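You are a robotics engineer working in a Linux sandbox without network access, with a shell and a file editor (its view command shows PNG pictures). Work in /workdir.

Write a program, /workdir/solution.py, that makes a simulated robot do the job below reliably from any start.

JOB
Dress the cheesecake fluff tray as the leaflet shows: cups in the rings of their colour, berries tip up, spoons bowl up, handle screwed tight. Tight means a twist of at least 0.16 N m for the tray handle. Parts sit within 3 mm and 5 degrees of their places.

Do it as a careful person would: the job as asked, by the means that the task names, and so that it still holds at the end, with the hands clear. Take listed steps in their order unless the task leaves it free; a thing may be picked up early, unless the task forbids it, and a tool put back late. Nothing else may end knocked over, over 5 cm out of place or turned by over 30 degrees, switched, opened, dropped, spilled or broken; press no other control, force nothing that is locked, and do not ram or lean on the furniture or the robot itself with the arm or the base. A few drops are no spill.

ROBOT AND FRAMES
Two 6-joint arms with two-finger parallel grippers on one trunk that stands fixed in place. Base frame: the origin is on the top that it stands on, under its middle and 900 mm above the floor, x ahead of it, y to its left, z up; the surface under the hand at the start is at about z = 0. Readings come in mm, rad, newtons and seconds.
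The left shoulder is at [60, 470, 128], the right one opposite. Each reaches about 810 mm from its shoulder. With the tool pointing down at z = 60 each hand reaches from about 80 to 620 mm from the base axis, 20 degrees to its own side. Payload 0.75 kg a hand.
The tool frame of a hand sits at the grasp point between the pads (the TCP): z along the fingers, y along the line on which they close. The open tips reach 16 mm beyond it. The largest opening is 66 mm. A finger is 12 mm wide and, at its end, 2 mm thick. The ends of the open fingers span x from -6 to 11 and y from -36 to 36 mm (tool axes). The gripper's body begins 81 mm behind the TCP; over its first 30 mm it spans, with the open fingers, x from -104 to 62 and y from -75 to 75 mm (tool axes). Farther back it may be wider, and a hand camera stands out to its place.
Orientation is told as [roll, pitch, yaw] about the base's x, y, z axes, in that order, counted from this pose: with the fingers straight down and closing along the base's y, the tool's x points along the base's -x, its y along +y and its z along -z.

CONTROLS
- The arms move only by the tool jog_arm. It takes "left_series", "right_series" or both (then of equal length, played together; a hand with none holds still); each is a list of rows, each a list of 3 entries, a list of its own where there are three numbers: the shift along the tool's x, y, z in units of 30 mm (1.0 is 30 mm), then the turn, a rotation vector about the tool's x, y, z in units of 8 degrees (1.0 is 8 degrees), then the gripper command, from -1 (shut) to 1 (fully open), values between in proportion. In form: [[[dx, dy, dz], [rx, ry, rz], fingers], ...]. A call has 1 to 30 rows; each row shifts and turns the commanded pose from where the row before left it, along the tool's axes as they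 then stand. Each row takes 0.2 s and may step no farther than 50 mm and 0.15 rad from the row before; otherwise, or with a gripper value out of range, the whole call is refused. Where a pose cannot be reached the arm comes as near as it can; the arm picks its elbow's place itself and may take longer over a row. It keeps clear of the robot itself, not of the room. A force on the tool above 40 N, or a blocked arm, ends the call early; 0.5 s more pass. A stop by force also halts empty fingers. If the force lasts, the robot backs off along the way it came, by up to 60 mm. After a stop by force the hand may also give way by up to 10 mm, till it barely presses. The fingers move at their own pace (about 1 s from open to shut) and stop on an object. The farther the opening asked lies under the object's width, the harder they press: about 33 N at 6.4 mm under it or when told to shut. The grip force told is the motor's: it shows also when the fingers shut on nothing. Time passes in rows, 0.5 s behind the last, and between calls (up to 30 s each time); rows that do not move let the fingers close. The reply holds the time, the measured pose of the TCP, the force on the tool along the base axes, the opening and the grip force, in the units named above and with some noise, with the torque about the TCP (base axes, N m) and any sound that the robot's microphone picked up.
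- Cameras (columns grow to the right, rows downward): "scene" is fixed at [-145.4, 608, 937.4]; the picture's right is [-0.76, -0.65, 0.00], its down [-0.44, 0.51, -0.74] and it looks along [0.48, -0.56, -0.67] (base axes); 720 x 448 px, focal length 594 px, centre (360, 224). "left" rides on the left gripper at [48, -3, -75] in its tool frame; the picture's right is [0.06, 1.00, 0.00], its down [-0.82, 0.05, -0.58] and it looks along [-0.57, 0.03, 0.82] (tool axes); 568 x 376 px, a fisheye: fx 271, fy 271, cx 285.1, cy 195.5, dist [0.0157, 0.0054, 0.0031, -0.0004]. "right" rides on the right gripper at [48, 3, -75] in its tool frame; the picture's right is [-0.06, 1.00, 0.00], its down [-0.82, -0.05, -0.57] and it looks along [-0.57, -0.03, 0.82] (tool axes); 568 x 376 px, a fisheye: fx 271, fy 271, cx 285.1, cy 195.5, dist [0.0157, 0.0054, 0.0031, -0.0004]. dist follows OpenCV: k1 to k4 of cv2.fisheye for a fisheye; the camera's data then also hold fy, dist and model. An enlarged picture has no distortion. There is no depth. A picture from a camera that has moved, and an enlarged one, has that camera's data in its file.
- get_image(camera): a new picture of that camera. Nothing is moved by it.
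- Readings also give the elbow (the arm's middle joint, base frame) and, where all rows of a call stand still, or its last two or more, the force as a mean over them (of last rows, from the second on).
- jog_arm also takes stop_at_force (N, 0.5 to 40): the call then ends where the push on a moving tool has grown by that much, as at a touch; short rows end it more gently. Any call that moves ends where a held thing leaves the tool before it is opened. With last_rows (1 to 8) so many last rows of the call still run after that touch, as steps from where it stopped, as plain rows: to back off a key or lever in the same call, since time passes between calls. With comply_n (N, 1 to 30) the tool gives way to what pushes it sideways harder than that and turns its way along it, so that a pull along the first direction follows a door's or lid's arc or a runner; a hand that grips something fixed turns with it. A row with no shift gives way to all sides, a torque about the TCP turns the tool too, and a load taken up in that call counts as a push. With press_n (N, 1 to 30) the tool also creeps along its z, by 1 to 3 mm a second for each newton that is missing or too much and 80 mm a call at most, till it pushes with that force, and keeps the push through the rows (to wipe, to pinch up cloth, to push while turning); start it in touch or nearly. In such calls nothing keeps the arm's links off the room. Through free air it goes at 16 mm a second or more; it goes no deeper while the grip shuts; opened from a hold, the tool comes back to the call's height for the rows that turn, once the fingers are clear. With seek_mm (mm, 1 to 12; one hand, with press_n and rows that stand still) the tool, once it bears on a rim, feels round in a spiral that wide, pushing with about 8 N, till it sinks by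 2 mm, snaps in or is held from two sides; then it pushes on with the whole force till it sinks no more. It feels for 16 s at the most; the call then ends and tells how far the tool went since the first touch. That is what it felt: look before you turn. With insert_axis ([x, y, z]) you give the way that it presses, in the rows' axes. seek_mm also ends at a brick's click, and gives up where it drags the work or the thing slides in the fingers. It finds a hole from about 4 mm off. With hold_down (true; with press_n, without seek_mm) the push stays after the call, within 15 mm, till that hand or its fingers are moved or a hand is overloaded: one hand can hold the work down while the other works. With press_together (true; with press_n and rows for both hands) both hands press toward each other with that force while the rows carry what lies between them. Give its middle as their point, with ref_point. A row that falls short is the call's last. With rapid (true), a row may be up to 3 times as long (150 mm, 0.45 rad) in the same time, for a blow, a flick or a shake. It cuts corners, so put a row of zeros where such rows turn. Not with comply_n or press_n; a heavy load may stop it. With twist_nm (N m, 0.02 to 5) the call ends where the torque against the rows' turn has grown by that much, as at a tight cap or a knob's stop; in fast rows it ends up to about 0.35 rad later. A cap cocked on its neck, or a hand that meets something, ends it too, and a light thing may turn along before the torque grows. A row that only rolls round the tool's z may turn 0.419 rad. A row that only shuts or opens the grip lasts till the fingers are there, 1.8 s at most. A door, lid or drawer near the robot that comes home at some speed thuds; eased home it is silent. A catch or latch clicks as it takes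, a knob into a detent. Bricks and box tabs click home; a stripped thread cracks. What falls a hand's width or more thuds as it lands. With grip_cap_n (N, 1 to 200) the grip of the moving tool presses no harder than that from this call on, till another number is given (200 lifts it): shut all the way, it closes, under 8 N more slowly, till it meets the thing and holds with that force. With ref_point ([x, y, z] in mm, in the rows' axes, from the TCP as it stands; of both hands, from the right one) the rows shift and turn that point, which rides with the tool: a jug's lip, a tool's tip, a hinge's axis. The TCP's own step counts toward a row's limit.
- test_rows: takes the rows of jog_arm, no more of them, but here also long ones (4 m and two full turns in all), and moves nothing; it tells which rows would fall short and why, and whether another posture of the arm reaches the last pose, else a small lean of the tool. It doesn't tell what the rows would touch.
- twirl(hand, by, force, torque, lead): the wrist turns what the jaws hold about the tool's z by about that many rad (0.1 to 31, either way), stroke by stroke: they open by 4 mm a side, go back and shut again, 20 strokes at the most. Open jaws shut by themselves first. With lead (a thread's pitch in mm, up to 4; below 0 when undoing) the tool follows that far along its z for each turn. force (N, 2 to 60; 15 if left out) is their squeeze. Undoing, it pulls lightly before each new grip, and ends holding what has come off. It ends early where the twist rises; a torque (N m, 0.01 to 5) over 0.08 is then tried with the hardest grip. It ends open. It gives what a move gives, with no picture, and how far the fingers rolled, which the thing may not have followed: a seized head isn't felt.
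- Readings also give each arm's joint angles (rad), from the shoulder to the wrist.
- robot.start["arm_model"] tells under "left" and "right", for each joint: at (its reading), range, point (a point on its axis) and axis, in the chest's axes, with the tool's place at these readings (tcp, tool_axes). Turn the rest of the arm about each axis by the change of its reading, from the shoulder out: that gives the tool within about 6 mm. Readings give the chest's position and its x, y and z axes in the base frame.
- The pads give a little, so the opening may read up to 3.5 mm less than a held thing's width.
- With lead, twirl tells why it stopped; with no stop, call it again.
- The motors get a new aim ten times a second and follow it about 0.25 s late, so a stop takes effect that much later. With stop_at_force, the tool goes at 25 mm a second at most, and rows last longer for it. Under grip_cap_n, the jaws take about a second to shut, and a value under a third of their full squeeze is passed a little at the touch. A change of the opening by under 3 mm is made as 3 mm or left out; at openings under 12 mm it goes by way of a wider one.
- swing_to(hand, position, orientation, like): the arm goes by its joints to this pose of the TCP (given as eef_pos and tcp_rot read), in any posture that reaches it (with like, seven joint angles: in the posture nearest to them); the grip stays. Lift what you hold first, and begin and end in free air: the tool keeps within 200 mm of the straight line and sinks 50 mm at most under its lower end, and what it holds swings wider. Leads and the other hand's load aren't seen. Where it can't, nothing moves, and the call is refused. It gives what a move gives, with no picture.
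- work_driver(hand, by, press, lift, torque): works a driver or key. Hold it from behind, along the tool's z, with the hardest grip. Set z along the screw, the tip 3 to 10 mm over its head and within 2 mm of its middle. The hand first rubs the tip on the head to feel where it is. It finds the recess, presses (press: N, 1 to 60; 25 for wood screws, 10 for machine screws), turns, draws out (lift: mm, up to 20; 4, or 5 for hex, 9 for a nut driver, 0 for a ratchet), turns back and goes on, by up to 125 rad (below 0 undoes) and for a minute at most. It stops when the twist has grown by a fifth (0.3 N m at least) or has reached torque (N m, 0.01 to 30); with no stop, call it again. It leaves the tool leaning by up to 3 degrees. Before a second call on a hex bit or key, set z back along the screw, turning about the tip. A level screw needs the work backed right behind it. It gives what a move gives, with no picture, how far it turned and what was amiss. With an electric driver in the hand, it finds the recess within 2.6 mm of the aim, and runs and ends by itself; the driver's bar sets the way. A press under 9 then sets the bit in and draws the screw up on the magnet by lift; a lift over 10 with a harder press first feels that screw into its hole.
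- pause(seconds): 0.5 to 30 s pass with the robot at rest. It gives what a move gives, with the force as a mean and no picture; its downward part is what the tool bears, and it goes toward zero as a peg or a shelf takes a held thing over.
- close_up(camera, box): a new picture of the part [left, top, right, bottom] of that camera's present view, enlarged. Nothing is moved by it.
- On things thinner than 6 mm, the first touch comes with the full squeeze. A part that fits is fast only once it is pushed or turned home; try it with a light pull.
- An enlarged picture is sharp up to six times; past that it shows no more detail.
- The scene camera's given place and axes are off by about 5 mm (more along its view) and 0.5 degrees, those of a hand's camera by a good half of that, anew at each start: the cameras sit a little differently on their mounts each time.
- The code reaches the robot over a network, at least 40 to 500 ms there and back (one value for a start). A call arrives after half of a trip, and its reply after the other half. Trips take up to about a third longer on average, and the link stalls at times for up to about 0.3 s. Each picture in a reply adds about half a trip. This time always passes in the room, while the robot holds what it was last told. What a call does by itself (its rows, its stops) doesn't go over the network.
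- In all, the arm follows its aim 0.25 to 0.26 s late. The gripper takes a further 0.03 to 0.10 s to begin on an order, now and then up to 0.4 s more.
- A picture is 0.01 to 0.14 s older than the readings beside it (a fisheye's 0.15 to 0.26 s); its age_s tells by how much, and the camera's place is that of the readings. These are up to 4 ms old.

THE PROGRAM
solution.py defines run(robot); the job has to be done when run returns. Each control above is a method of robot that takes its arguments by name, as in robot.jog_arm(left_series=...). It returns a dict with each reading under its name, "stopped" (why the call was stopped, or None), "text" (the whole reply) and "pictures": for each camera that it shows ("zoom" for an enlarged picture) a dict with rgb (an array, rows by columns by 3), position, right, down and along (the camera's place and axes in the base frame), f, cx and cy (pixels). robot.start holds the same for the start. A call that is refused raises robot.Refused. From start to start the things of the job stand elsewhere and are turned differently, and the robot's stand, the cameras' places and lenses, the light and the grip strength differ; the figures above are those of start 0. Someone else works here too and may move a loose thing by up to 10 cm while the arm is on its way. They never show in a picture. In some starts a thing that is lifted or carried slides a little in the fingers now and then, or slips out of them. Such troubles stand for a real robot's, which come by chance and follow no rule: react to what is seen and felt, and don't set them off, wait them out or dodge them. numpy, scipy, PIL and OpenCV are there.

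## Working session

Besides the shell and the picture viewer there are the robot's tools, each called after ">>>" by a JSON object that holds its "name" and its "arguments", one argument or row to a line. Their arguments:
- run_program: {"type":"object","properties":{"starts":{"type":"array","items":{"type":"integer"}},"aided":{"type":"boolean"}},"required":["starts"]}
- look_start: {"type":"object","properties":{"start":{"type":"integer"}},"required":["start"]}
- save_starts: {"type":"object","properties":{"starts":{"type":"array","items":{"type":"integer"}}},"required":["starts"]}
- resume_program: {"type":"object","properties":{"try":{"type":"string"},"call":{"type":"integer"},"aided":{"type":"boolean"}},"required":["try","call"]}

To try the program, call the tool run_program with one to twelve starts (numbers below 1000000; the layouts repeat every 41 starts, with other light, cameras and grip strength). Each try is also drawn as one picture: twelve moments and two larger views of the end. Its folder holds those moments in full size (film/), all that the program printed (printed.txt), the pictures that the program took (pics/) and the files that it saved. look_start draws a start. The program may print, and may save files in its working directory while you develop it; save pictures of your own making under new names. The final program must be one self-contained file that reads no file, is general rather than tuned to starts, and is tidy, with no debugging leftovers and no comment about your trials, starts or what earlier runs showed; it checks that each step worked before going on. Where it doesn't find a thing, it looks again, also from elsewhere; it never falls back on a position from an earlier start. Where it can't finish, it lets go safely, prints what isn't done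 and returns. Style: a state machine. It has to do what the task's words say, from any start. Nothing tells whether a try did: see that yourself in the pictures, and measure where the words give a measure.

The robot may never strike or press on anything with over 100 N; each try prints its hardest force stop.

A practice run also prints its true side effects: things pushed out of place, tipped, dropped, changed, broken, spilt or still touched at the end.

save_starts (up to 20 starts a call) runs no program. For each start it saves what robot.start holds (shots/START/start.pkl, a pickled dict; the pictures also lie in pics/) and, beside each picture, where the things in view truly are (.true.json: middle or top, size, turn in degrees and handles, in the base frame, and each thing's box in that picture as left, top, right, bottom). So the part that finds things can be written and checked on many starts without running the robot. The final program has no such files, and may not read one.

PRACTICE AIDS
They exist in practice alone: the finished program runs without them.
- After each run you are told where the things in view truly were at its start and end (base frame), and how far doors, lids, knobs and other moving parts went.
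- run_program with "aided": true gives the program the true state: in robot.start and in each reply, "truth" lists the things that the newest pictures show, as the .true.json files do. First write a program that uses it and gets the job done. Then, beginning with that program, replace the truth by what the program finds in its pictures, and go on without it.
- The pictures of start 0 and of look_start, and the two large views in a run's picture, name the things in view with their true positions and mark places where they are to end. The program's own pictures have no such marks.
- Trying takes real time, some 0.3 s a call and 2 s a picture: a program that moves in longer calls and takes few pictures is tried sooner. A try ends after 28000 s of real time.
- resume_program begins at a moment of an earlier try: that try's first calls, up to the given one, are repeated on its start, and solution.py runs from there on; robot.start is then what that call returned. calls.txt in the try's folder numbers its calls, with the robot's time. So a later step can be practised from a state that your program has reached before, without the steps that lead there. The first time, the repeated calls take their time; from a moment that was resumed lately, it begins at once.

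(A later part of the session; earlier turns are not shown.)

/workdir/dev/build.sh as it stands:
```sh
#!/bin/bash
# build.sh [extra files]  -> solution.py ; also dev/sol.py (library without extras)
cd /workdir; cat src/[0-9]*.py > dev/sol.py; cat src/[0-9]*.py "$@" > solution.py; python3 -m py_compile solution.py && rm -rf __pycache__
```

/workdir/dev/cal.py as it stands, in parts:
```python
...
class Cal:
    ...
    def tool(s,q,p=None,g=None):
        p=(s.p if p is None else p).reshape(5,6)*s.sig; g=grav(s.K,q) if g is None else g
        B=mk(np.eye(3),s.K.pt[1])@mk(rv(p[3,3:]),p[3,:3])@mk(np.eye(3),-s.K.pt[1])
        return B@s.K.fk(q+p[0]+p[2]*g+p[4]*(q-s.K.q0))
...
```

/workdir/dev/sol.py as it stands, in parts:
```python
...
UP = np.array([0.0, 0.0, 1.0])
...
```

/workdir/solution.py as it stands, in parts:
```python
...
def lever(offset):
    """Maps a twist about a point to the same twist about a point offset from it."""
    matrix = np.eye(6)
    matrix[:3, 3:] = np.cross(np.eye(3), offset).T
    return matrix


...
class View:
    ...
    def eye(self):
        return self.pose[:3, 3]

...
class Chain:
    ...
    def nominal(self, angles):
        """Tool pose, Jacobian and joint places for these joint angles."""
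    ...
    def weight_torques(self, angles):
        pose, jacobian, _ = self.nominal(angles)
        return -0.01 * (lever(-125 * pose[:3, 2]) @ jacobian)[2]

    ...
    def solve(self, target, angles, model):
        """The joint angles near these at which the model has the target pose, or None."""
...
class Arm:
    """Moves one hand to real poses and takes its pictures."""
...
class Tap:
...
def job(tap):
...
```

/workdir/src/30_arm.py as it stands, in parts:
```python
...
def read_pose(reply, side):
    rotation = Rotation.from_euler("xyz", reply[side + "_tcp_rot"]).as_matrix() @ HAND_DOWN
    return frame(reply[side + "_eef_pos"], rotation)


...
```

```bash
cd /workdir; cut -c1-260 runs/009_start0/printed.txt | sed "s/'size.*'yaw'/yaw/; s/'name': //"| head -100
```

```text
can read True /workdir/runs/009_start0
3 left share 0.81 miss [ -2.76  -4.97 -11.82] off [ 7.11  9.87 -0.68]
5 left share 0.55 miss [ 0.62 -1.73 -5.06] off [-0.08  1.75  0.03]
7 left share 0.61 miss [-0.04  1.32  1.91] off [ 0.03 -0.29 -0.1 ]
9 left share 0.32 miss [0.85 0.55 3.99] off [ 1.33 -3.04 -7.29]
11 left share 0.72 miss [-1.73  2.76 -3.74] off [ 0.89 -0.92  0.87]
13 left share 0.66 miss [ 1.09  0.76 -0.54] off [0.79 0.09 0.26]
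15 left share 0.77 miss [-0.86 -2.43 -1.57] off [ 0.06 -1.17  0.29]
17 left share 0.77 miss [-1.63 -0.87 -1.97] off [-0.17 -0.24 -0.47]
19 left share 0.65 miss [-0.36 -2.27  2.11] off [ 0.11 -0.08 -0.02]
21 left share 0.69 miss [-0.66  1.57  2.39] off [ 0.03 -0.39 -0.03]
[0.69 1.15 1.53 1.6  2.25 0.82 1.42 0.41 0.93] [-0.05  0.38  0.43  4.08 -2.21  3.16] [-5.59  4.56  1.36]
[array([325., -90.,  72.]), array([255.72, -50.  ,  72.  ]), array([394.28, -50.  ,  72.  ]), array([394.28,  30.  ,  72.  ]), array([255.72,  30.  ,  72.  ]), array([325.,  70.,  72.])]
cup {'vanilla fluff cup', 'centre': [240.0, 205.0, 98.0], yaw: -90.0, 'tilt': 0, 'foot_top_z': [64.0, 131.0]}
 above miss [ 0.12  0.85 -3.39]
 at miss [ 0.19  0.73 -1.  ]
 settled 0.9490763780338188 3 [ 0.2   0.59 -0.71]
31  width 54.7 9.9 [-1.34  0.83 -2.15]
{'vanilla fluff cup', 'centre': [239.0, 204.0, 98.0], yaw: -90.0, 'tilt': 0, 'foot_top_z': [64.0, 131.0]}
 lifted [-0.07  0.52 -1.81] {'vanilla fluff cup', 'centre': [240.0, 205.0, 118.0], yaw: -90.0, 'tilt': 0, 'foot_top_z': [84.0, 151.0]}
 over [-0.29  0.58  6.93] {'vanilla fluff cup', 'centre': [324.0, -89.0, 156.0], yaw: -99.0, 'tilt': 1, 'foot_top_z': [123.0, 190.0]}
 settled 6.920067575682938 6
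 low [325.12 -90.07 113.6 ] {'vanilla fluff cup', 'centre': [325.0, -90.0, 113.0], yaw: -99.0, 'tilt': 0, 'foot_top_z': [79.0, 146.0]} [3.3, -7.8, -3.2]
 down [ 0.17 -0.12  1.76] [6.5, -12.8, 1.8]
47  open [ 1.04 -0.44  0.95] {'vanilla fluff cup', 'centre': [325.0, -90.0, 107.0], yaw: -98.0, 'tilt': 0, 'foot_top_z': [73.0, 140.0]} [325. -90.  72.]
cup {'cocoa fluff cup', 'centre': [430.0, 205.0, 98.0], yaw: -90.0, 'tilt': 0, 'foot_top_z': [64.0, 131.0]}
 above miss [ 0.59  0.21 -1.16]
 at miss [-0.57 -0.74 -1.31]
 settled 1.953315301316782 6 [-0.95  0.74 -1.54]
62  width 54.7 18.5 [-1.15  0.58 -2.86]
{'cocoa fluff cup', 'centre': [430.0, 204.0, 98.0], yaw: -90.0, 'tilt': 0, 'foot_top_z': [64.0, 131.0]}
 lifted [-0.52 -0.21 -2.4 ] {'cocoa fluff cup', 'centre': [430.0, 204.0, 118.0], yaw: -90.0, 'tilt': 1, 'foot_top_z': [84.0, 152.0]}
 over [-1.24 -0.03 -6.36] {'cocoa fluff cup', 'centre': [254.0, -49.0, 145.0], yaw: -124.0, 'tilt': 0, 'foot_top_z': [111.0, 178.0]}
 settled 0.3130389290284188 3
 low [256.14 -49.87 120.83] {'cocoa fluff cup', 'centre': [256.0, -50.0, 121.0], yaw: -124.0, 'tilt': 1, 'foot_top_z': [87.0, 155.0]} [-0.3, 0.5, -3.6]
 down [ 0.54 -1.07  0.7 ] [0.8, -0.8, 8.1]
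75  open [ 0.97 -0.99 -0.45] {'cocoa fluff cup', 'centre': [257.0, -50.0, 107.0], yaw: -124.0, 'tilt': 0, 'foot_top_z': [73.0, 140.0]} [255.72 -50.    72.  ]
cup {'strawberry fluff cup', 'centre': [335.0, 205.0, 98.0], yaw: -90.0, 'tilt': 0, 'foot_top_z': [64.0, 131.0]}
 above miss [ 2.6  -0.44 -1.6 ]
 at miss [ 1.12 -0.51 -0.21]
 settled 0.5763006370769492 4 [ 0.49 -0.15  0.26]
88  width 55.0 33.3 [0.98 0.07 0.44]
{'strawberry fluff cup', 'centre': [335.0, 205.0, 98.0], yaw: -90.0, 'tilt': 0, 'foot_top_z': [64.0, 131.0]}
 lifted [-0.12  0.08 -1.66] {'strawberry fluff cup', 'centre': [334.0, 205.0, 116.0], yaw: -90.0, 'tilt': 0, 'foot_top_z': [82.0, 149.0]}
 over [0.06 1.94 8.7 ] {'strawberry fluff cup', 'centre': [395.0, -48.0, 158.0], yaw: -104.0, 'tilt': 0, 'foot_top_z': [124.0, 192.0]}
 settled 5.290139627999952 6
 low [395.1  -49.77 115.24] {'strawberry fluff cup', 'centre': [396.0, -49.0, 115.0], yaw: -104.0, 'tilt': 1, 'foot_top_z': [81.0, 149.0]} [7.9, -13.5, 0.0]
 down [-0.47 -0.97  1.74] [6.8, -11.8, 3.6]
104  open [-0.08 -0.83  0.55] {'strawberry fluff cup', 'centre': [394.0, -51.0, 107.0], yaw: -103.0, 'tilt': 0, 'foot_top_z': [73.0, 140.0]} [394.28 -50.    72.  ]
cup {'cocoa fluff cup', 'centre': [240.0, 310.0, 98.0], yaw: -90.0, 'tilt': 0, 'foot_top_z': [64.0, 131.0]}
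 above miss [ 0.49  0.91 -3.07]
 at miss [0.81 0.98 0.01]
 settled 0.7561475238434967 6 [-0.08 -0.71  0.25]
119  width 55.4 9.1 [-0.22 -0.7   0.21]
{'cocoa fluff cup', 'centre': [239.0, 309.0, 98.0], yaw: -90.0, 'tilt': 0, 'foot_top_z': [64.0, 131.0]}
 lifted [-0.89  0.52 -0.36] {'cocoa fluff cup', 'centre': [238.0, 311.0, 117.0], yaw: -90.0, 'tilt': 0, 'foot_top_z': [83.0, 151.0]}
 over [ 3.59  0.7  -6.79] {'cocoa fluff cup', 'centre': [397.0, 31.0, 143.0], yaw: -101.0, 'tilt': 1, 'foot_top_z': [109.0, 177.0]}
 settled 1.0070894494043405 6
 low [395.09  29.75 121.42] {'cocoa fluff cup', 'centre': [395.0, 29.0, 121.0], yaw: -101.0, 'tilt': 0, 'foot_top_z': [88.0, 155.0]} [-1.8, 3.7, -5.3]
 down [-0.27  0.34  1.29] [2.1, -1.1, 6.5]
135  open [-0.24 -0.11  1.13] {'cocoa fluff cup', 'centre': [394.0, 30.0, 107.0], yaw: -101.0, 'tilt': 0, 'foot_top_z': [73.0, 140.0]} [394.28  30.    72.  ]
cup {'strawberry fluff cup', 'centre': [335.0, 310.0, 98.0], yaw: -90.0, 'tilt': 0, 'foot_top_z': [64.0, 131.0]}
 above miss [1.02 0.62 1.43]
 at miss [ 0.23 -0.43 -0.95]
 settled 0.7921641630121992 4 [-0.16  0.   -0.78]
148  width 55.0 9.8 [-0.69 -0.54 -0.78]
{'strawberry fluff cup', 'centre': [334.0, 308.0, 98.0], yaw: -90.0, 'tilt': 0, 'foot_top_z': [64.0, 131.0]}
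 lifted [-1.41  0.6  -1.61] {'strawberry fluff cup', 'centre': [334.0, 310.0, 117.0], yaw: -90.0, 'tilt': 0, 'foot_top_z': [83.0, 150.0]}
 over [ 0.5  -1.22 -5.23] {'strawberry fluff cup', 'centre': [255.0, 29.0, 146.0], yaw: -125.0, 'tilt': 1, 'foot_top_z': [112.0, 180.0]}
 settled 0.5810183101601885 6
 low [255.75  29.81 121.02] {'strawberry fluff cup', 'centre': [255.0, 29.0, 122.0], yaw: -125.0, 'tilt': 1, 'foot_top_z': [88.0, 156.0]} [-2.4, 3.7, -5.4]
 down [ 1.13 -0.19  0.57] [1.0, -1.1, 5.9]
164  open [ 0.97 -0.87  0.22] {'strawberry fluff cup', 'centre': [256.0, 30.0, 107.0], yaw: -125.0, 'tilt': 0, 'foot_top_z': [73.0, 140.0]} [255.72  30.    72.  ]
cup {'vanilla fluff cup', 'centre': [430.0, 310.0, 98.0], yaw: -90.0, 'tilt': 0, 'foot_top_z': [64.0, 131.0]}
 above miss [-0.12  0.09  2.88]
 at miss [-0.12  1.25  0.7 ]
 settled 0.7017964813753241 2 [0.1  0.56 0.42]
175  width 55.7 9.4 [ 0.23 -0.7   1.16]
{'vanilla fluff cup', 'centre': [430.0, 309.0, 98.0], yaw: -90.0, 'tilt': 0, 'foot_top_z': [64.0, 131.0]}
 lifted [-1.23 -0.18  0.65] {'vanilla fluff cup', 'centre': [428.0, 309.0, 117.0], yaw: -90.0, 'tilt': 0, 'foot_top_z': [84.0, 151.0]}
 over [ 0.88 -0.04 -4.63] {'vanilla fluff cup', 'centre': [326.0, 70.0, 147.0], yaw: -123.0, 'tilt': 1, 'foot_top_z': [113.0, 181.0]}
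 settled 0.4967997143958622 3
 low [325.61  69.92 120.37] {'vanilla fluff cup', 'centre': [326.0, 69.0, 121.0], yaw: -123.0, 'tilt': 0, 'foot_top_z': [88.0, 155.0]} [-0.7, 0.9, -6.8]
 down [0.97 0.53 0.46] [0.8, -0.4, 5.4]
188  open [ 0.9  -0.5  -0.61] {'vanilla fluff cup', 'centre': [326.0, 70.0, 107.0], yaw: -123.0, 'tilt': 0, 'foot_top_z': [73.0, 140.0]} [325.  70.  72.]
```

View /workdir/runs/009_start0/film.png

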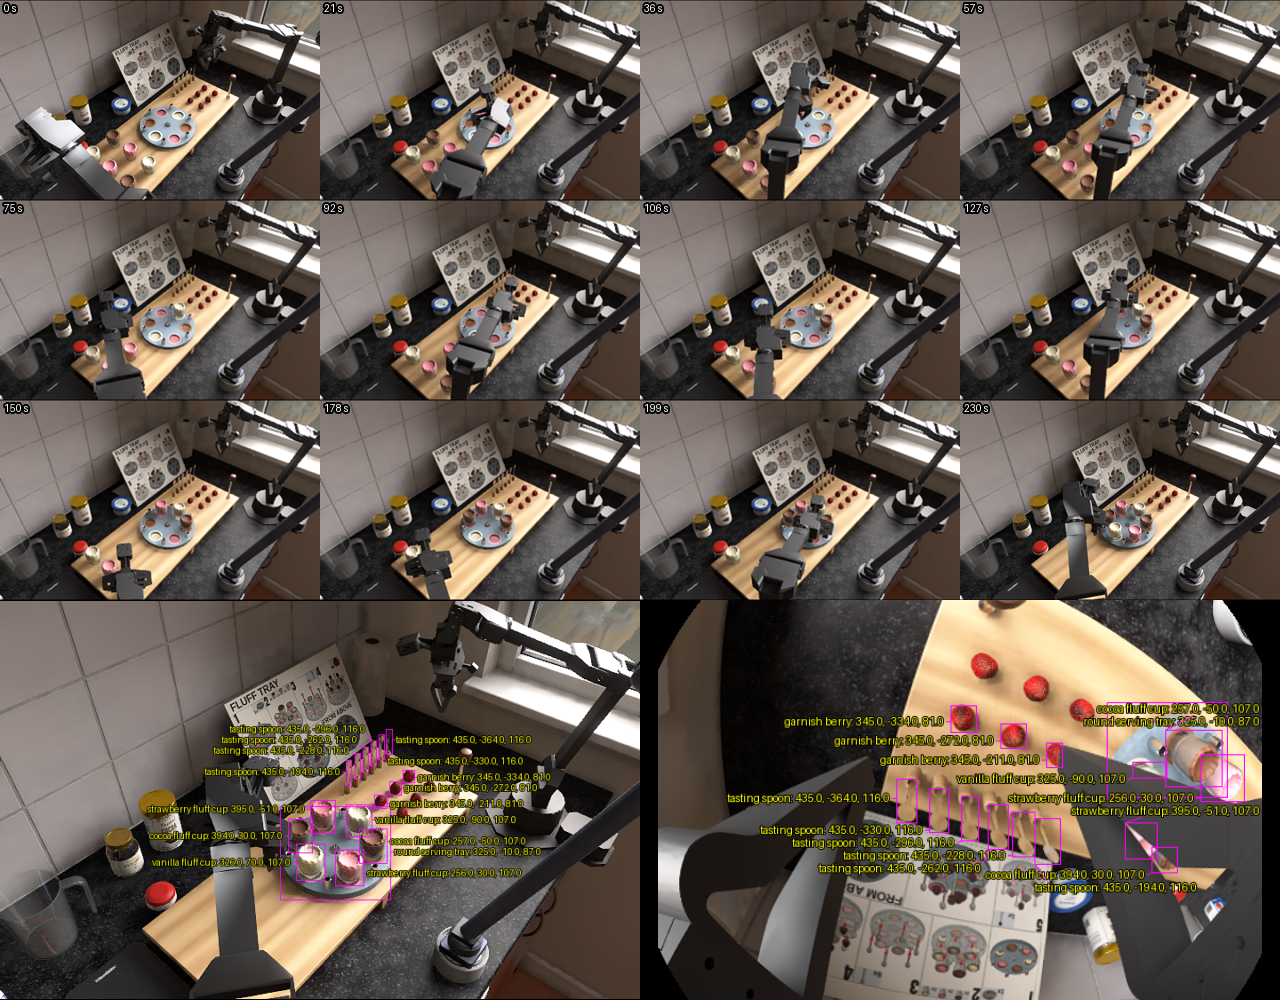

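```bash
cd /workdir; cat > dev/f1.py <<'E'
import sys; sys.path.insert(0,'/workdir')
import solution as S, numpy as np
np.set_printoptions(precision=1,suppress=True,linewidth=220)
orig=S.Arm.follow
def follow(self,path,**o):
    a0=self.angles.copy(); r=orig(self,path,**o)
    lag,side,trav=self.lag_seen
    if self.side=='left': print('%3d'%tap.n,'lag',lag*1e3,'side',side.round(0),'move',(self.angles-a0)[1:3]*1e3,'err',(self.angles-path[-1])*1e3,'wt',self.chain.weight_torques(self.angles)[1:3],'st',self.friction.state[1]*1e3)
    return r
S.Arm.follow=follow
S.print=lambda *a,**k:None
tap=S.Tap(None,'/workdir/runs/009_start0/log.pkl',10**6)
S.job(tap)
E
python3 dev/f1.py | head -90
```

```text
  2 lag [ -1.2 -11.6   5.4   6.7  -8.3   0.5] side [ 1.  1. -1. -1.  1.  1.] move [ 938.4 -947.9] err [  3.7  29.6 -12.4  -9.2  12.3   2.5] wt [5.  2.8] st [ 0. 18.]
  4 lag [ -4.6 -39.4  10.1   7.9  -5.9  -5.8] side [-1. -1.  1. -1. -1. -1.] move [-206.   422.4] err [-1.4  6.1  7.8 -1.5 -9.6  0.4] wt [4.7 3. ] st [-22.2  11.1]
  6 lag [ -1.8 -32.    6.7  11.5  -4.    1.2] side [ 1. -1.  1. -1. -1.  1.] move [-307.5  439.8] err [ 1.2 -7.2  4.  -4.3 -3.5 -1. ] wt [4.  3.2] st [-25.3  13.9]
  8 lag [-3.5  1.3  7.2 14.2 -3.1 -5.4] side [-1.  1.  1.  1. -1. -1.] move [-21.7 155. ] err [-2.  -8.5  0.1 -0.4 -1.5  0.4] wt [4.  3.2] st [-20.4  13.2]
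 10 lag [  2.3  -1.5 -13.2   6.4   4.4  -0.4] side [ 1.  1. -1. -1.  1.  1.] move [ 28.1 -10.7] err [-2.4  1.  12.   3.  -4.7  1.1] wt [4.1 3.2] st [-16.4  15.9]
 12 lag [ -5.7 -32.7   5.9  30.2  -6.  -20. ] side [-1. -1.  1.  1. -1. -1.] move [-104.9  266.7] err [  3.4   0.2  -1.  -18.5   4.3  13.7] wt [3.9 3.3] st [-16.8  15.7]
 14 lag [-0.  -3.4 -8.8  9.   4.2 -1. ] side [ 1.  1. -1. -1.  1. -1.] move [  560.5 -1115.8] err [  0.2   2.2  -1.7   7.5  -4.5 -17.7] wt [5.  2.9] st [-16.9  15.8]
 16 lag [ -3.7 -39.9  13.   11.4  -9.5  -3.9] side [ 1. -1.  1. -1. -1. -1.] move [-276.5  432.3] err [ 3.8  5.4 -5.9  0.   7.7  1.2] wt [4.6 3.2] st [-18.8  15.7]
 18 lag [-6.1 -6.9  3.7 15.4 -1.1 -2.1] side [-1.  1. -1.  1.  1.  1.] move [ 219.5 -350.3] err [-0.3  0.4 -7.3  6.6 -1.   5.5] wt [4.9 2.9] st [-22.7  16.2]
 20 lag [ -2.2 -30.5   7.5   8.4  -6.7  -0.5] side [ 1. -1.  1. -1. -1.  1.] move [-503.7  633.6] err [ 0.3 -8.6  4.7 -1.4 -1.1 -1.2] wt [3.8 3.2] st [-23.   16.1]
 22 lag [ -9.7 -18.3   9.1  21.2  -7.9 -15.2] side [-1. -1.  1.  1. -1. -1.] move [-507.3  806.8] err [  3.4 -13.2  -1.1  -4.    1.    8. ] wt [2.4 3.3] st [-15.7  15.8]
 25 lag [ -6.8   3.8  -9.7  19.9  -8.8 -17.7] side [-1.  1. -1.  1. -1. -1.] move [111.9  -1.6] err [-1.5  7.8  1.9 -0.6  1.   4.7] wt [2.6 3.2] st [-4.2 15.7]
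 26 lag [ -5.1   6.5   4.2  28.9  -3.6 -23.5] side [ 1.  1.  1.  1. -1. -1.] move [44.5 86.2] err [ 1.7 -0.3  4.3 -9.4 -4.8  8.3] wt [2.6 3. ] st [-8.6 14.7]
 27 lag [ -2.4   3.1 -10.6  11.1   1.6  -3.2] side [-1.  1. -1.  1.  1. -1.] move [ 3.6 -4.2] err [ -6.3   3.3   0.1  11.4  -0.8 -15. ] wt [2.6 3. ] st [-8.4 14.8]
 28 lag [ -0.3 -18.6  -9.2  16.2   2.8 -14.3] side [ 1. -1. -1. -1.  1.  1.] move [-7.9 -1.4] err [-2.6 -4.6 -1.3 -7.4 -1.5 10.3] wt [2.6 3.1] st [-8.4 14.8]
 29 lag [ -1.7   5.2   7.1  23.8  -2.1 -20.7] side [ 1.  1.  1.  1.  1. -1.] move [6.8 0.4] err [-0.3  2.2 -1.  -3.6  3.4  5.8] wt [2.6 3. ] st [-6.7 14.1]
 33 lag [ -7.8 -24.7 -12.1  19.4  -1.9 -16.7] side [-1. -1. -1. -1.  1.  1.] move [-33.2 -45.2] err [ 2.2  3.4  1.6 -6.5  3.2  6.3] wt [2.6 3.1] st [-7.4 13.9]
 35 lag [ -0.2 -19.1  21.7  15.8 -24.8  -4.8] side [ 1. -1.  1.  1. -1. -1.] move [  980.2 -1415.8] err [ -2.   -3.6 -16.    6.6  18.4 -13. ] wt [5.6 3.3] st [-8.5 14.3]
 37 lag [ 0.1 -8.6  4.9  9.5 -6.5  1. ] side [ 1.  1.  1. -1. -1.  1.] move [ 21.6 120.5] err [ -1.1  15.1   9.2   4.8  -9.7 -11.5] wt [5.6 3.3] st [-7.5 14. ]
 38 lag [  1.  -40.2   1.7  11.5 -10.7  -3.2] side [ 1. -1. -1. -1.  1.  1.] move [  1.2 -21.6] err [ -1.5  16.3 -12.4   1.1   9.2  -2.6] wt [5.6 3.3] st [-11.7  12.1]
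 39 lag [  0.6 -44.5  17.3  15.  -16.4  -5. ] side [ 1. -1.  1. -1. -1.  1.] move [-1.4  7.3] err [-1.1 14.9 -5.1 -2.9  3.1  0.1] wt [5.6 3.3] st [-16.   13.6]
 40 lag [ -0.9 -50.3  13.3  19.4 -15.1  -6.6] side [ 1. -1.  1.  1. -1.  1.] move [0.9 6.1] err [ 0.8 15.8  1.  -0.3  0.6  1.3] wt [5.6 3.3] st [-19.9  14.6]
 41 lag [ -3.9 -54.1  -2.6  16.  -13.3  -6.4] side [-1. -1. -1.  1. -1. -1.] move [-1.2  0.9] err [-0.3 14.6  1.9  3.2 -1.3 -4. ] wt [5.6 3.3] st [-24.   15.5]
 42 lag [ -2.  -58.5   1.5   7.4 -12.5   2.6] side [-0. -1. -1. -1.  1.  1.] move [-0. -7.] err [-0.9 14.6 -5.1  4.9  5.5 -7.5] wt [5.6 3.3] st [-27.8  16.2]
 43 lag [  0.5 -62.1  20.    7.7 -19.    3.8] side [ 1. -1.  1. -1. -1.  1.] move [-0.9 -0.1] err [-0.6 13.7 -5.1  2.6  4.4 -6. ] wt [5.6 3.3] st [-31.6  16.8]
 45 lag [  0.9 -47.8  19.1   6.4 -18.6   3.3] side [ 1. -1.  1. -1. -1.  1.] move [-12.7  49.4] err [-1.  -4.8 -2.5  3.   2.3 -3.5] wt [5.6 3.3] st [-35.3  17.3]
 48 lag [ -0.6 -26.5  -1.9  11.7  -1.2  -3. ] side [ 1.  0. -1.  1.  1.  1.] move [ -10.7 -135.4] err [-0.2 -3.4  1.3  6.1 -6.8  2.8] wt [5.6 3.4] st [-35.3  17.3]
 50 lag [ -5.2 -28.    9.4  14.   -9.2  -8. ] side [-1. -1.  1.  1. -1. -1.] move [-668.1  958.4] err [  0.4 -24.5   6.7   1.4  -4.2   0.1] wt [3.7 3.3] st [-35.3  17.3]
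 53 lag [ -0.3   3.  -11.3  11.3  -2.1  -7. ] side [ 1.  1. -1. -1. -1.  1.] move [105.4 -36.1] err [-0.2  0.8  4.2 -3.  -8.1  5.9] wt [4.  3.2] st [-13.3  17.1]
 54 lag [-0.7  1.4  6.1  8.5 -2.3 -4.4] side [ 1.  1.  1.  1. -1. -1.] move [43.2 69.2] err [ 0.2  1.8  2.3  6.9 -3.8 -3.5] wt [4.  3.1] st [-13.8  17. ]
 55 lag [ -2.2 -30.9  -4.9  20.4  -3.7 -16.9] side [ 1. -1. -1. -1.  1.  1.] move [-2.4 -7.9] err [  0.6  -0.6  -5.6 -12.1   8.3  16.6] wt [4.  3.1] st [-14.5  16.9]
 56 lag [ -3.2 -12.9   9.3  11.6  -5.4  -6.2] side [-1. -0.  1.  1. -1. -1.] move [-1.   4.9] err [-1.6 -1.6 -0.7  3.3 -0.8 -3.1] wt [4.  3.1] st [-14.3  16.8]
 57 lag [ 2.1  0.2  6.7  7.   3.  -3. ] side [ 1.  1.  1. -1.  0.  1.] move [3.9 2.8] err [-2.5  2.4  2.1  4.9 -4.4 -3.5] wt [4.  3.1] st [-14.3  16.8]
 58 lag [  0.4 -33.7  -3.4  15.8  -1.8  -9.2] side [ 1. -1. -1. -1.  1.  1.] move [-0.3 -6.5] err [ 0.9  2.  -4.4 -5.6  1.9  4. ] wt [4.  3.1] st [-15.   16.6]
 59 lag [ -1.7 -29.9  10.1   7.9  -4.2  -4.1] side [-1. -1.  1.  1. -1. -1.] move [-4.6  4. ] err [-1.7 -2.5 -0.4  6.1 -2.  -4.5] wt [4.  3.1] st [-15.6  16.9]
 60 lag [ 0.7 -0.3  9.7 11.5 -6.4 -8.2] side [ 1.  1.  1. -1.  1.  1.] move [4.4 0.5] err [ 0.2  1.9  0.1 -1.1  6.   2.8] wt [4.  3.1] st [-15.   16.6]
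 64 lag [  0.2 -34.4 -11.6  10.8   3.8  -6.1] side [ 1. -1. -1. -1.  1.  1.] move [-27.3 -33.6] err [ 0.4  2.5  5.6 -0.1 -6.3  0.1] wt [4.  3.1] st [-15.5  16.4]
 66 lag [ -0.3  -9.8   9.3   9.6 -11.8  -3.2] side [ 1.  1.  1.  1. -1. -1.] move [ 293.2 -519.9] err [ 1.1 10.2 -0.8  3.1  7.  -4.8] wt [4.9 3.3] st [-16.2  16.6]
 68 lag [-1.7 -9.2  9.   8.6 -9.7 -0.5] side [ 0.  1.  1. -1. -1.  1.] move [ 9.5 73.5] err [ 0.2  1.7 -0.1  1.2  1.6 -3.9] wt [4.9 3.3] st [-23.8  16.3]
 69 lag [ -1.9 -42.4   6.3  13.6  -7.8  -6.3] side [ 0. -1.  1. -1. -1.  1.] move [0.1 2.7] err [-0.6  1.7  2.6 -4.2 -1.1  3.4] wt [4.9 3.3] st [-24.5  16.2]
 70 lag [  1.  -42.2  -9.4  15.3  -3.5  -8.8] side [ 1. -1. -1.  1.  1. -1.] move [-1.1 -1.3] err [-1.2  0.6  1.3 -3.7  1.3  2.5] wt [4.9 3.3] st [-25.2  16.4]
 71 lag [  0.6 -42.5  -6.6  11.5 -11.   -3.1] side [ 1. -1. -1.  1. -1. -1.] move [ 0.1 -3.4] err [-0.9  0.7 -2.1  1.5  2.6 -4.1] wt [4.9 3.3] st [-25.3  16.5]
 73 lag [ -0.8  -9.5  18.4  13.  -16.1  -8.5] side [ 1.  1.  1. -1. -1.  1.] move [13.5 30.2] err [ 0.6  0.6 -9.8 -3.2  7.6  4.7] wt [4.9 3.2] st [-25.3  16.5]
 76 lag [ -1.2 -46.5  -2.7  17.   -5.9  -9.4] side [ 1. -1. -1. -0.  1.  1.] move [ -32.9 -102.2] err [ 0.7  4.7 -6.1 -6.5  3.7  5.7] wt [4.9 3.3] st [-25.3  16.5]
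 78 lag [ -7.  -21.3   3.3  19.8   5.  -13.8] side [-1. -1.  1.  1.  1. -1.] move [-649.   781.4] err [  1.5 -22.4   7.7  -7.3  -9.5   7.9] wt [3.  3.3] st [-26.9  16.8]
 81 lag [ -3.1  -1.3  -5.3  15.6  -7.2 -12. ] side [-1.  1. -1.  1. -1. -1.] move [117.9 -32.1] err [-3.7 11.  -6.9 -0.2 -0.   2.4] wt [3.2 3.2] st [-6.9 16.6]
 82 lag [ -2.7  -2.3  11.3  24.   -8.6 -23.6] side [ 1.  1.  1.  1. -1. -1.] move [43.  78.2] err [ 1.4  4.6 -4.7 -8.4  1.3 13.2] wt [3.2 3. ] st [-13.2  15.6]
 83 lag [ -5.7 -29.8  10.5  20.2  -7.2 -18.6] side [-1. -1.  1.  1. -1. -1.] move [-5.3  3.2] err [-1.5 -0.6 -1.4 -2.1 -0.8  4. ] wt [3.2 3. ] st [-15.1  15.3]
 84 lag [ -0.9 -12.7   5.8  12.5  -0.3  -6.7] side [ 1.  0.  1.  1.  1. -1.] move [-0.1  5.3] err [-1.4 -0.7  3.9  6.1 -2.2 -9.1] wt [3.2 3. ] st [-14.9  15.2]
 85 lag [-0.6  1.  -9.2  6.6  0.8  0.3] side [ 1.  1. -1. -1.  1.  1.] move [ 0.1 -0.4] err [-1.7 -0.6  3.4  6.4 -1.8 -9.5] wt [3.2 3. ] st [-14.9  15.2]
 86 lag [-1.5 -0.4 -6.   9.4 -0.1 -6.9] side [ 1.  1. -1. -1.  1.  1.] move [ 1.4 -4.9] err [-0.7  0.7 -1.5  0.4  0.   2.4] wt [3.2 3. ] st [-14.9  15.2]
 90 lag [  0.9 -32.2 -10.9   6.8   4.    3.6] side [ 1. -1. -1.  1.  1.  0.] move [-30. -35.] err [ -2.8   2.1   4.    9.1  -4.1 -11.1] wt [3.2 3.1] st [-14.9  15.2]
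 92 lag [  1.7 -22.1  20.6  10.4 -25.2  -2.6] side [ 1. -1.  1.  1. -1. -1.] move [  774.7 -1244.2] err [ -3.6  -9.  -12.4   5.5  19.1  -9.5] wt [5.6 3.3] st [-15.7  15.4]
 94 lag [  1.   -9.3  13.5   8.3 -10.1  -3.3] side [ 1.  1.  1. -1. -1.  1.] move [ 19.4 115. ] err [-0.3 11.2  0.7  0.3 -6.   0.1] wt [5.6 3.3] st [-13.   14.8]
 95 lag [ -0.9 -41.7   5.   10.1  -8.6  -3.3] side [ 1. -1. -0. -1.  1.  1.] move [ 0.8 -3.6] err [ 1.7 12.  -2.9 -1.6  7.7 -0.2] wt [5.6 3.3] st [-16.6  13.2]
 96 lag [ -4.2 -44.2  13.1  15.1 -16.7  -3.3] side [-1. -1.  1.  1. -1.  1.] move [-1.7  3.6] err [-0.5 10.2  0.7 -1.3  1.9 -0. ] wt [5.6 3.3] st [-19.7  14.3]
 97 lag [ -0.2 -48.5   4.4  15.4 -10.7  -0.8] side [-0. -1. -0.  1. -1.  1.] move [ 1.  -2.6] err [-1.9 11.3 -2.  -1.1 -4.8 -2.4] wt [5.6 3.3] st [-22.3  15. ]
 98 lag [  0.6 -51.2  11.3  14.9  -3.1  -2. ] side [ 1. -1.  1.  1.  1.  1.] move [-0.8  4.2] err [ 0.3 10.5  2.2 -0.6 -0.9 -1.3] wt [5.6 3.3] st [-25.1  15.6]
 99 lag [ -1.  -54.2   2.7  10.5  -9.7  -2.7] side [ 0. -1. -1.  1.  1.  1.] move [ -0.1 -11.3] err [ 0.3 10.4 -9.1  3.8  6.  -0.1] wt [5.6 3.3] st [-27.7  16.1]
100 lag [ -2.3 -54.3  12.3  12.4 -11.7  -1.2] side [-0. -1.  1. -1. -1.  1.] move [-3.  11.1] err [-0.   7.4  2.  -3.6 -2.1 -1.5] wt [5.6 3.3] st [-30.3  16.5]
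102 lag [ -0.5 -46.7  20.8  12.2 -18.6  -2.4] side [ 1. -1.  1.  1. -1.  1.] move [-5.7 40.8] err [ 0.6 -2.3 -7.2  3.   5.5 -0.3] wt [5.6 3.3] st [-32.2  16.8]
105 lag [ -3.2 -17.   -3.9  12.9  -0.7  -0.4] side [-0.  1. -1. -1.  1.  1.] move [  -2.9 -141.1] err [ 0.6  1.6  1.6 -2.5 -2.6 -2.3] wt [5.6 3.3] st [-32.2  16.8]
107 lag [-21.5 -15.2   4.6  26.4  11.8 -27.2] side [-1. -1.  1.  1.  1. -1.] move [-1463.   1578.6] err [ 17.1 -34.    8.3 -10.7 -13.5  20. ] wt [1.5 3.4] st [-32.7  16.5]
110 lag [ -8.8   6.    1.5  13.5  -0.8 -12.1] side [-1.  1.  1.  1. -1. -1.] move [141.8  12.2] err [-8.7  7.7  3.9  7.6 -3.3 -7.5] wt [1.8 3.3] st [-2.5 16.2]
111 lag [-1.9  7.1  5.  13.5 -4.5 -9.5] side [ 1.  1.  1. -1. -1.  1.] move [39.3 93.3] err [-4.6  1.3 -1.5 -1.   2.5  2.2] wt [1.8 3.2] st [-7.  15.5]
112 lag [ -4.4 -16.4   3.4  21.4  -0.2 -19. ] side [ 1. -1.  1.  1. -1. -1.] move [-7.9  2.3] err [ 0.4 -6.6  0.8 -3.4 -3.3  2.2] wt [1.8 3.2] st [-7.6 15.4]
113 lag [-1.7  2.6 -6.3  7.8  7.7 -3.1] side [ 0.  1. -0.  1.  1. -1.] move [11.8 -1.2] err [ -5.5   5.2  -0.5  10.6   0.5 -14.5] wt [1.8 3.2] st [-7.6 15.4]
114 lag [ -4.4 -11.3  -2.2  13.6   3.6  -8. ] side [ 1. -1.  0. -1.  0.  1.] move [-18.5   2.5] err [  0.3 -13.3   2.   -2.7   0.2   1.6] wt [1.8 3.2] st [-9.4 15.2]
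115 lag [-10.4   4.8 -11.9  19.8   0.4 -18.9] side [ 0.  1. -1.  1. -0. -1.] move [16.9 -2. ] err [ 4.   3.5  0.  -5.   1.6  5.6] wt [1.8 3.2] st [-4.9 13.2]
116 lag [ -9.6 -14.2 -11.4  22.1  -1.4 -21. ] side [-1. -1. -1.  1. -1. -1.] move [-8.2 -0.6] err [-3.  -4.6 -0.5 -5.6 -0.8  5.8] wt [1.8 3.2] st [-5.8 12.9]
117 lag [-10.7   6.3  -2.3  27.    5.2 -27.4] side [ 1.  1. -0.  1.  0. -1.] move [ 6.2 -1.3] err [ 7.   1.6 -1.8 -8.7  0.4 10.4] wt [1.8 3.2] st [-4.6 12.4]
121 lag [ -9.8 -17.4 -12.   16.4   1.4 -13.8] side [-1. -1. -1.  1.  1. -1.] move [-32.9 -52. ] err [-2.6  0.2  0.1  4.4  6.8 -6.2] wt [1.8 3.2] st [-4.9 12.2]
123 lag [ -0.6  -7.7   8.2  19.9  -6.9 -10.8] side [ 1.  1.  1.  1. -1. -1.] move [ 1054.5 -1185.2] err [-5.3 14.9 -4.3 -0.3  2.7 -7.3] wt [5.  3.3] st [-5.  12.3]
125 lag [  0.1 -10.   13.8  13.7 -14.   -3.4] side [ 1.  1.  1. -1. -1.  1.] move [ 5.4 73. ] err [-2.6  3.9 -7.7  0.7  8.6 -3.8] wt [4.9 3.3] st [-18.2  12. ]
126 lag [ -0.4 -35.   10.3  13.4 -10.5  -5. ] side [ 1. -1.  1. -1. -1.  1.] move [-1.   7.2] err [-1.   2.9 -0.5  1.   0.7 -0.3] wt [4.9 3.3] st [-20.1  12. ]
127 lag [  0.6 -36.4  10.1  10.4 -10.6  -2.4] side [ 1. -1.  1. -1. -1.  1.] move [-0.1  0.3] err [-1.7  2.8 -0.2  4.   0.6 -2.9] wt [4.9 3.3] st [-21.2  12.4]
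128 lag [  0.6 -36.9   9.6  10.4 -10.6  -2.4] side [ 1. -1.  1. -1. -1.  1.] move [-0.6  0.5] err [-1.6  2.3  0.3  4.   0.6 -2.8] wt [4.9 3.3] st [-22.   12.6]
129 lag [ -0.2 -36.6   2.7  14.3  -7.5  -5. ] side [ 1. -1.  0. -1. -1.  1.] move [-1.   1.8] err [-0.3  1.2  2.2 -2.1 -2.6  0.7] wt [4.9 3.3] st [-22.6  12.8]
130 lag [ -0.3 -36.9  -8.4  11.8  -1.2  -1.1] side [ 1. -1. -1.  1.  1. -0.] move [-0.  -1.9] err [-0.   1.2  0.3  7.3  1.4 -9.8] wt [4.9 3.3] st [-22.9  12.8]
131 lag [ -1.8 -37.2  -3.4  18.5 -13.8 -11.2] side [ 1. -1. -1. -1. -1.  1.] move [ 0.3 -5.2] err [ 1.5  1.4 -4.9 -6.6  3.4  6.8] wt [4.9 3.3] st [-22.9  12.8]
133 lag [ -3.1  -1.7   5.3  23.   -6.6 -16.8] side [ 1.  1.  1.  1. -1. -1.] move [ 4.2 46.4] err [ 1.6 -8.4  4.6 -5.9 -3.8  1.2] wt [4.9 3.3] st [-22.9  12.8]
136 lag [ -5.8 -35.6 -16.6  13.6   8.7  -3. ] side [-1. -1. -1.  0.  1.  1.] move [ -26.8 -102.1] err [-1.  -0.2  8.3  2.3 -9.2 -3.8] wt [4.9 3.3] st [-22.9  12.8]
138 lag [-11.7 -16.2   3.7  16.7  10.2 -18.8] side [-1. -1.  1.  1.  1. -1.] move [-865.8  950.7] err [  5.5 -19.5   2.8   0.4  -5.2   3.9] wt [2.3 3.3] st [-22.9  12.8]
141 lag [ -5.4   8.3 -12.    9.4  -6.1  -7.1] side [-1.  1. -1. -1. -1. -0.] move [110.3  -9.6] err [-5.3 -1.  -3.3  4.8  1.9 -5.8] wt [2.6 3.2] st [-5.4 12.7]
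142 lag [ -7.1   6.5   1.5  24.3   3.4 -27.6] side [ 1.  1.  1. -1. -1.  1.] move [55.1 91.1] err [  5.1   1.5   3.6 -12.1  -8.7  20.8] wt [2.6 3. ] st [-4.8 12.8]
143 lag [ -4.5 -17.4 -13.5  10.2   6.4  -7.5] side [-1. -1. -1.  1.  1. -1.] move [-2.2 -4.8] err [ -4.9  -0.8  -1.1   8.    4.3 -14.9] wt [2.6 3. ] st [-5.5 12.7]
144 lag [-0.5 -0.7  3.5 11.3  2.  -6.5] side [ 1.  0.  1. -1. -1.  1.] move [0.3 0.4] err [-3.3 -0.4 -0.7  2.6 -3.3 -6.7] wt [2.6 3. ] st [-5.5 12.7]
145 lag [ -1.7   7.7   1.4  16.7  10.3 -12.5] side [ 1.  1.  1. -1.  1.  1.] move [-0.   2.8] err [-0.8 -0.5  2.1 -3.6 -1.   1.9] wt [2.6 3. ] st [-5.5 12.7]
146 lag [ -4.    3.9 -12.3  20.4   6.2 -20.9] side [ 1.  1. -1.  1.  1. -1.] move [ 3.8 -3.9] err [ 1.7  3.3 -1.8 -4.2  3.4  6.1] wt [2.6 3. ] st [-5.5 12.7]
150 lag [ -4.7 -21.6 -14.3   8.8   2.1  -7.1] side [-1. -1. -1. -1.  1.  1.] move [-33.4 -41.5] err [-2.2  3.5  1.   5.9  7.6 -5. ] wt [2.6 3.1] st [-5.5 12.7]Exception ignored on flushing sys.stdout:
BrokenPipeError: [Errno 32] Broken pipe
```

```bash
cd /workdir; cat > dev/x2.py <<'E'

def run(robot):
    np.set_printoptions(precision=3,suppress=True,linewidth=200)
    r = robot.start; print(list(r.keys()))
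    R = read_pose(r, 'left')[:3, :3]
    def step(dz, **k):
        r = robot.jog_arm(left_series=[[(R.T @ UP * dz / 30).tolist(), [0, 0, 0], -1], [[0,0,0],[0,0,0],-1]], **k)
        print(dz, r['left_eef_pos'], r['left_joint angles'], r['left_contact_force'], r['stopped']); return r
    r = step(0); print(r['text'])
    for i in range(10): step(5)
    for i in range(12): step(-5)
E
bash dev/build.sh dev/x2.py
```

```text
(no output)
```

>>> {"name": "resume_program", "arguments": {
  "try": "009_start0",
  "call": 43
}}

```text
start 0: the program ran to its end; ended at 90 s after 23 calls; force stops 0; side effects: dessert cup3 is still touched; picture: runs/010_start0/film.png
truly, at the start (base frame, mm): round serving tray middle [325.0, -10.0, 87.0], turned -90.0 degrees; vanilla fluff cup middle [430.0, 310.0, 98.0], turned -90.0 degrees; strawberry fluff cup middle [335.0, 205.0, 98.0], turned -90.0 degrees; cocoa fluff cup middle [240.0, 310.0, 98.0], turned -90.0 degrees; vanilla fluff cup middle [240.0, 205.0, 98.0], turned -90.0 degrees; strawberry fluff cup middle [335.0, 310.0, 98.0], turned -90.0 degrees; cocoa fluff cup middle [430.0, 205.0, 98.0], turned -90.0 degrees; tasting spoon middle [435.0, -194.0, 116.0], turned -90.0 degrees; tasting spoon middle [435.0, -228.0, 116.0], turned -90.0 degrees; tasting spoon middle [435.0, -262.0, 116.0], turned -90.0 degrees; tasting spoon middle [435.0, -296.0, 116.0], turned -90.0 degrees; tasting spoon middle [435.0, -330.0, 116.0], turned -90.0 degrees; tasting spoon middle [435.0, -364.0, 116.0], turned -90.0 degrees; garnish berry middle [345.0, -211.0, 81.0], turned -90.0 degrees; garnish berry middle [345.0, -272.0, 81.0], turned -20.0 degrees; garnish berry middle [345.0, -334.0, 81.0],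 turned 50.0 degrees
truly, at the end (base frame, mm): round serving tray middle [325.0, -10.0, 87.0], turned -90.0 degrees; vanilla fluff cup middle [430.0, 310.0, 98.0], turned -90.0 degrees; strawberry fluff cup middle [335.0, 205.0, 98.0], turned -90.0 degrees; cocoa fluff cup middle [240.0, 310.0, 98.0], turned -90.0 degrees; vanilla fluff cup middle [324.0, -90.0, 116.0], turned -98.0 degrees; strawberry fluff cup middle [335.0, 310.0, 98.0], turned -90.0 degrees; cocoa fluff cup middle [430.0, 205.0, 98.0], turned -90.0 degrees; tasting spoon middle [435.0, -194.0, 116.0], turned -90.0 degrees; tasting spoon middle [435.0, -228.0, 116.0], turned -90.0 degrees; tasting spoon middle [435.0, -262.0, 116.0], turned -90.0 degrees; tasting spoon middle [435.0, -296.0, 116.0], turned -90.0 degrees; tasting spoon middle [435.0, -330.0, 116.0], turned -90.0 degrees; tasting spoon middle [435.0, -364.0, 116.0], turned -90.0 degrees; garnish berry middle [345.0, -211.0, 81.0], turned -90.0 degrees; garnish berry middle [345.0, -272.0, 81.0], turned -20.0 degrees; garnish berry middle [345.0, -334.0, 81.0], turned 50.0 degrees
0.23, -1.39]
right_wrist_torque: [0.05, -0.03, -0.01]
right_width: 65.9
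right_grip_force: 0.0
right_joint angles: [0.456, -0.269, 0.0, 1.566, 0.005, 1.833, 0.056]
right_elbow: [40.1, -480.0, 433.0]
left joints allow a turn about the tool's z of: [2.967, -2.967]
chest position: [-0.0, -0.1, 128.0]
chest axes: [[1.0, 0.0, 0.0], [0.0, 1.0, 0.0], [0.0, 0.0, 1.0]]
5 [323.8, -84.8, 138.9] [1.143, 0.623, 0.0, 1.014, -0.058, 1.03, -0.066] [3.7, -11.5, -1.6] None
5 [323.9, -83.8, 141.9] [1.143, 0.62, 0.0, 1.011, -0.059, 1.037, -0.066] [-1.6, 2.3, -6.6] None
5 [324.0, -84.3, 147.2] [1.143, 0.62, 0.0, 0.997, -0.059, 1.051, -0.066] [-0.3, -0.2, -5.2] None
5 [323.8, -84.0, 151.1] [1.143, 0.62, 0.0, 0.983, -0.059, 1.068, -0.066] [-0.6, 1.7, -6.8] None
5 [324.1, -84.0, 156.3] [1.143, 0.62, 0.0, 0.965, -0.059, 1.084, -0.066] [-0.2, 2.0, -5.8] None
5 [324.3, -84.2, 162.5] [1.143, 0.618, 0.0, 0.946, -0.059, 1.101, -0.068] [-1.3, 2.7, -6.2] None
5 [324.4, -84.2, 166.9] [1.143, 0.618, 0.0, 0.932, -0.059, 1.115, -0.068] [-1.5, 2.2, -6.3] None
5 [324.5, -83.9, 173.4] [1.143, 0.618, 0.0, 0.911, -0.059, 1.136, -0.07] [-1.4, 3.1, -5.6] None
5 [324.8, -84.3, 181.5] [1.143, 0.618, 0.0, 0.887, -0.058, 1.157, -0.072] [-2.1, 3.8, -6.8] None
5 [324.4, -84.0, 186.3] [1.143, 0.618, 0.0, 0.869, -0.059, 1.173, -0.072] [-1.4, 3.4, -7.2] None
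-5 [324.3, -85.1, 187.5] [1.143, 0.618, 0.0, 0.869, -0.059, 1.168, -0.072] [6.1, -12.5, 2.1] None
-5 [324.4, -85.7, 183.3] [1.145, 0.616, 0.0, 0.885, -0.059, 1.15, -0.07] [6.6, -14.1, 2.5] None
-5 [324.5, -86.1, 178.6] [1.145, 0.616, 0.0, 0.902, -0.059, 1.133, -0.068] [6.2, -12.7, 2.1] None
-5 [324.4, -85.9, 173.5] [1.145, 0.614, 0.0, 0.922, -0.061, 1.115, -0.066] [5.5, -13.3, 2.2] None
-5 [324.0, -85.7, 167.2] [1.145, 0.614, 0.0, 0.942, -0.061, 1.098, -0.066] [7.9, -13.5, 2.3] None
-5 [324.0, -86.0, 163.0] [1.145, 0.613, 0.0, 0.958, -0.061, 1.08, -0.066] [5.5, -13.1, 1.2] None
-5 [324.0, -86.0, 158.6] [1.145, 0.613, 0.0, 0.976, -0.061, 1.063, -0.065] [4.9, -12.0, 1.7] None
-5 [323.7, -85.8, 154.1] [1.145, 0.611, 0.0, 0.991, -0.061, 1.047, -0.063] [5.6, -11.7, 1.5] None
-5 [323.7, -86.2, 151.3] [1.145, 0.611, 0.0, 1.004, -0.063, 1.033, -0.063] [5.7, -11.0, 1.0] None
-5 [323.6, -86.1, 146.5] [1.145, 0.611, 0.0, 1.021, -0.063, 1.016, -0.059] [5.1, -10.4, 1.0] None
-5 [323.6, -85.8, 143.2] [1.145, 0.609, 0.0, 1.033, -0.063, 1.002, -0.059] [5.2, -10.6, 1.9] None
-5 [323.6, -85.9, 139.2] [1.145, 0.609, 0.0, 1.047, -0.065, 0.986, -0.058] [4.1, -9.8, 1.5] None
```

```bash
cd /workdir; cp runs/009_start0/solution.py dev/s009.py; cat > dev/f2.py <<'E'
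import sys; sys.path.insert(0,'/workdir')
import s009 as S, numpy as np
np.set_printoptions(precision=1,suppress=True,linewidth=220)
orig=S.Arm.follow; D=[]
def follow(self,path,**o):
    a0=self.angles.copy(); r=orig(self,path,**o)
    lag,side,trav=self.lag_seen
    P,J,_=self.chain.nominal(self.angles)
    if self.side=='left': D.append((lag,side,trav,self.angles-a0,self.chain.weight_torques(self.angles),np.linalg.solve(J,S.lever(P[:3,3]-self.chain.tool[:3,3])),self.grip<0))
    return r
S.Arm.follow=follow
S.print=lambda *a,**k:None
tap=S.Tap(None,'/workdir/runs/009_start0/log.pkl',10**6)
S.job(tap)
rows=[];y=[];jj=[]
for lag,side,trav,mv,w,G,ld in D:
    w=w-[0,3.5,3.2,0,0,0]
    for j in range(6):
        if abs(side[j])>.99 and abs(trav[j])>0.008:
            e=np.eye(6)[j]; rows.append(np.r_[G[j],e*side[j],e*w[j],e*w[j]*side[j],e,e*ld]); y.append(lag[j]); jj.append(j)
A=np.array(rows);y=np.array(y);jj=np.array(jj)
pr=np.r_[[6]*3,[.01]*3,[.03]*6,[.01]*12,[.01]*6,[.01]*6]
w=np.ones(len(y))
for it in range(5):
    x=np.linalg.solve((A.T*w)@A/.002**2+np.diag(1/pr**2),(A.T*w)@y/.002**2); r=y-A@x; w=1/(1+(r/.004)**2)
print('E',x[:3],x[3:6]*1e3)
for k,n in enumerate(['band','sag','swell','bias','load']): print(n,x[6+6*k:12+6*k]*1e3)
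for j in range(6): print(j,(jj==j).sum(),np.std(r[jj==j])*1e3,r[jj==j]*1e3)
E
cd dev; python3 f2.py
```

```text
E [ 1.4  0.6 -3.1] [ 3.5 11.8 -1.3]
band [ 2.7 14.5  9.4  3.1  4.4  3.2]
sag [ 0.  -5.2  5.9  1.  -1.5 -0. ]
swell [ 0.   2.7 -0.   7.   2.6 -0. ]
bias [  0.9 -16.9 -10.4   3.2   3.    2. ]
load [-0.6 -4.2  1.1 -2.3 -4.4 -2.1]
0 26 2.7603995571887747 [-0.8  1.1 -0.2  2.4  2.8 -0.1  0.1 -2.7 -0.4  0.7  0.3 -0.6  0.4 -0.6  0.5  1.2 -5.8  2.9  3.2  2.2 -0.9 -3.1 -1.8 -2.7  0.8 -9.8]
1 62 3.584523784472625 [ -0.4   0.1   1.3   0.3   0.9  -0.9   4.8  -0.4  -0.3   1.4   1.2   0.5   3.    0.4  12.1   7.6   1.8  -2.   -6.4 -10.   -1.4  -0.2  -2.   -2.   -0.7  -0.9  -4.8   0.7  -5.1  -6.4  -4.4   1.5   9.5   7.    2.7   0.
  -2.8  -3.1  -2.9  -0.    1.2  -1.    0.8  -1.    4.4   3.6  -0.1   1.7  -0.2   0.1  -2.4  -1.3   1.7  -3.1   0.5  -0.5   3.   -1.1  -1.5   4.1  -1.    4.5]
2 58 3.494274452256501 [  1.7  -0.8  -1.   -0.1  -1.9  -1.4  -6.9   2.8  -0.1   4.2   0.1   0.9   3.9 -10.8   4.3   1.5   4.    0.5   3.2   1.3   0.7   0.2  -1.9  -1.6   8.    5.8  -2.2   8.1   6.8   1.7   2.4  -2.7  -3.9   5.2  -2.1   0.8
  -2.4   1.4   1.7  -3.3   2.9  -5.2  -8.2  -0.6  -1.9  -0.5   0.2  -0.9   0.5   1.    0.1   0.5  -1.9  -1.8  -1.8  -1.   -3.9  -1.9]
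3 32 3.6300493614946183 [ -0.1   1.4   0.1  -4.    4.    0.2   2.2   0.3  -2.5  -0.7 -12.3  -1.1   0.7  -0.9  -3.9  -7.6   1.4   0.7  -3.5   4.7  -1.   -1.2   5.5   1.2  -5.8  -0.    2.3  -0.6   4.    0.1   5.1  -1. ]
4 62 3.919187942354817 [ -3.9   1.1   1.4  -0.4   2.1   1.3   5.7  -1.5  -0.7  -1.5  -5.5  -5.7  -0.1  -4.8  -9.8   7.7  -6.8  -2.   -4.6  -1.3  -4.3   3.4   3.3   0.2   3.1  -0.    2.1  -4.3  -9.   -2.9  -3.9   2.2 -10.    4.4  -4.4  -0.4
   1.4   0.   -3.5  -4.    5.   -2.3   1.3   5.2   5.5   2.   -3.    6.9  -0.8  -1.    2.7  -0.8   1.8  -0.7   4.9   3.2   0.2  -0.8   1.3   3.    4.5   0.7]
5 44 4.500320253652873 [-2.5 -0.8  2.5  3.4  0.4 -4.7  2.6  0.5 -4.4  1.3  0.7 13.9 -3.5 -3.7  1.6  1.8 -2.5  4.4  1.3  3.6  6.3 -1.2 -5.   7.5  0.2  3.7 -2.7 -7.1  5.   4.3  5.9 -1.8 -0.2 -8.  -2.4 -6.2  5.6  0.3 -0.7 -3.3 -1.2 -6.4  4.2
 -8. ]
```

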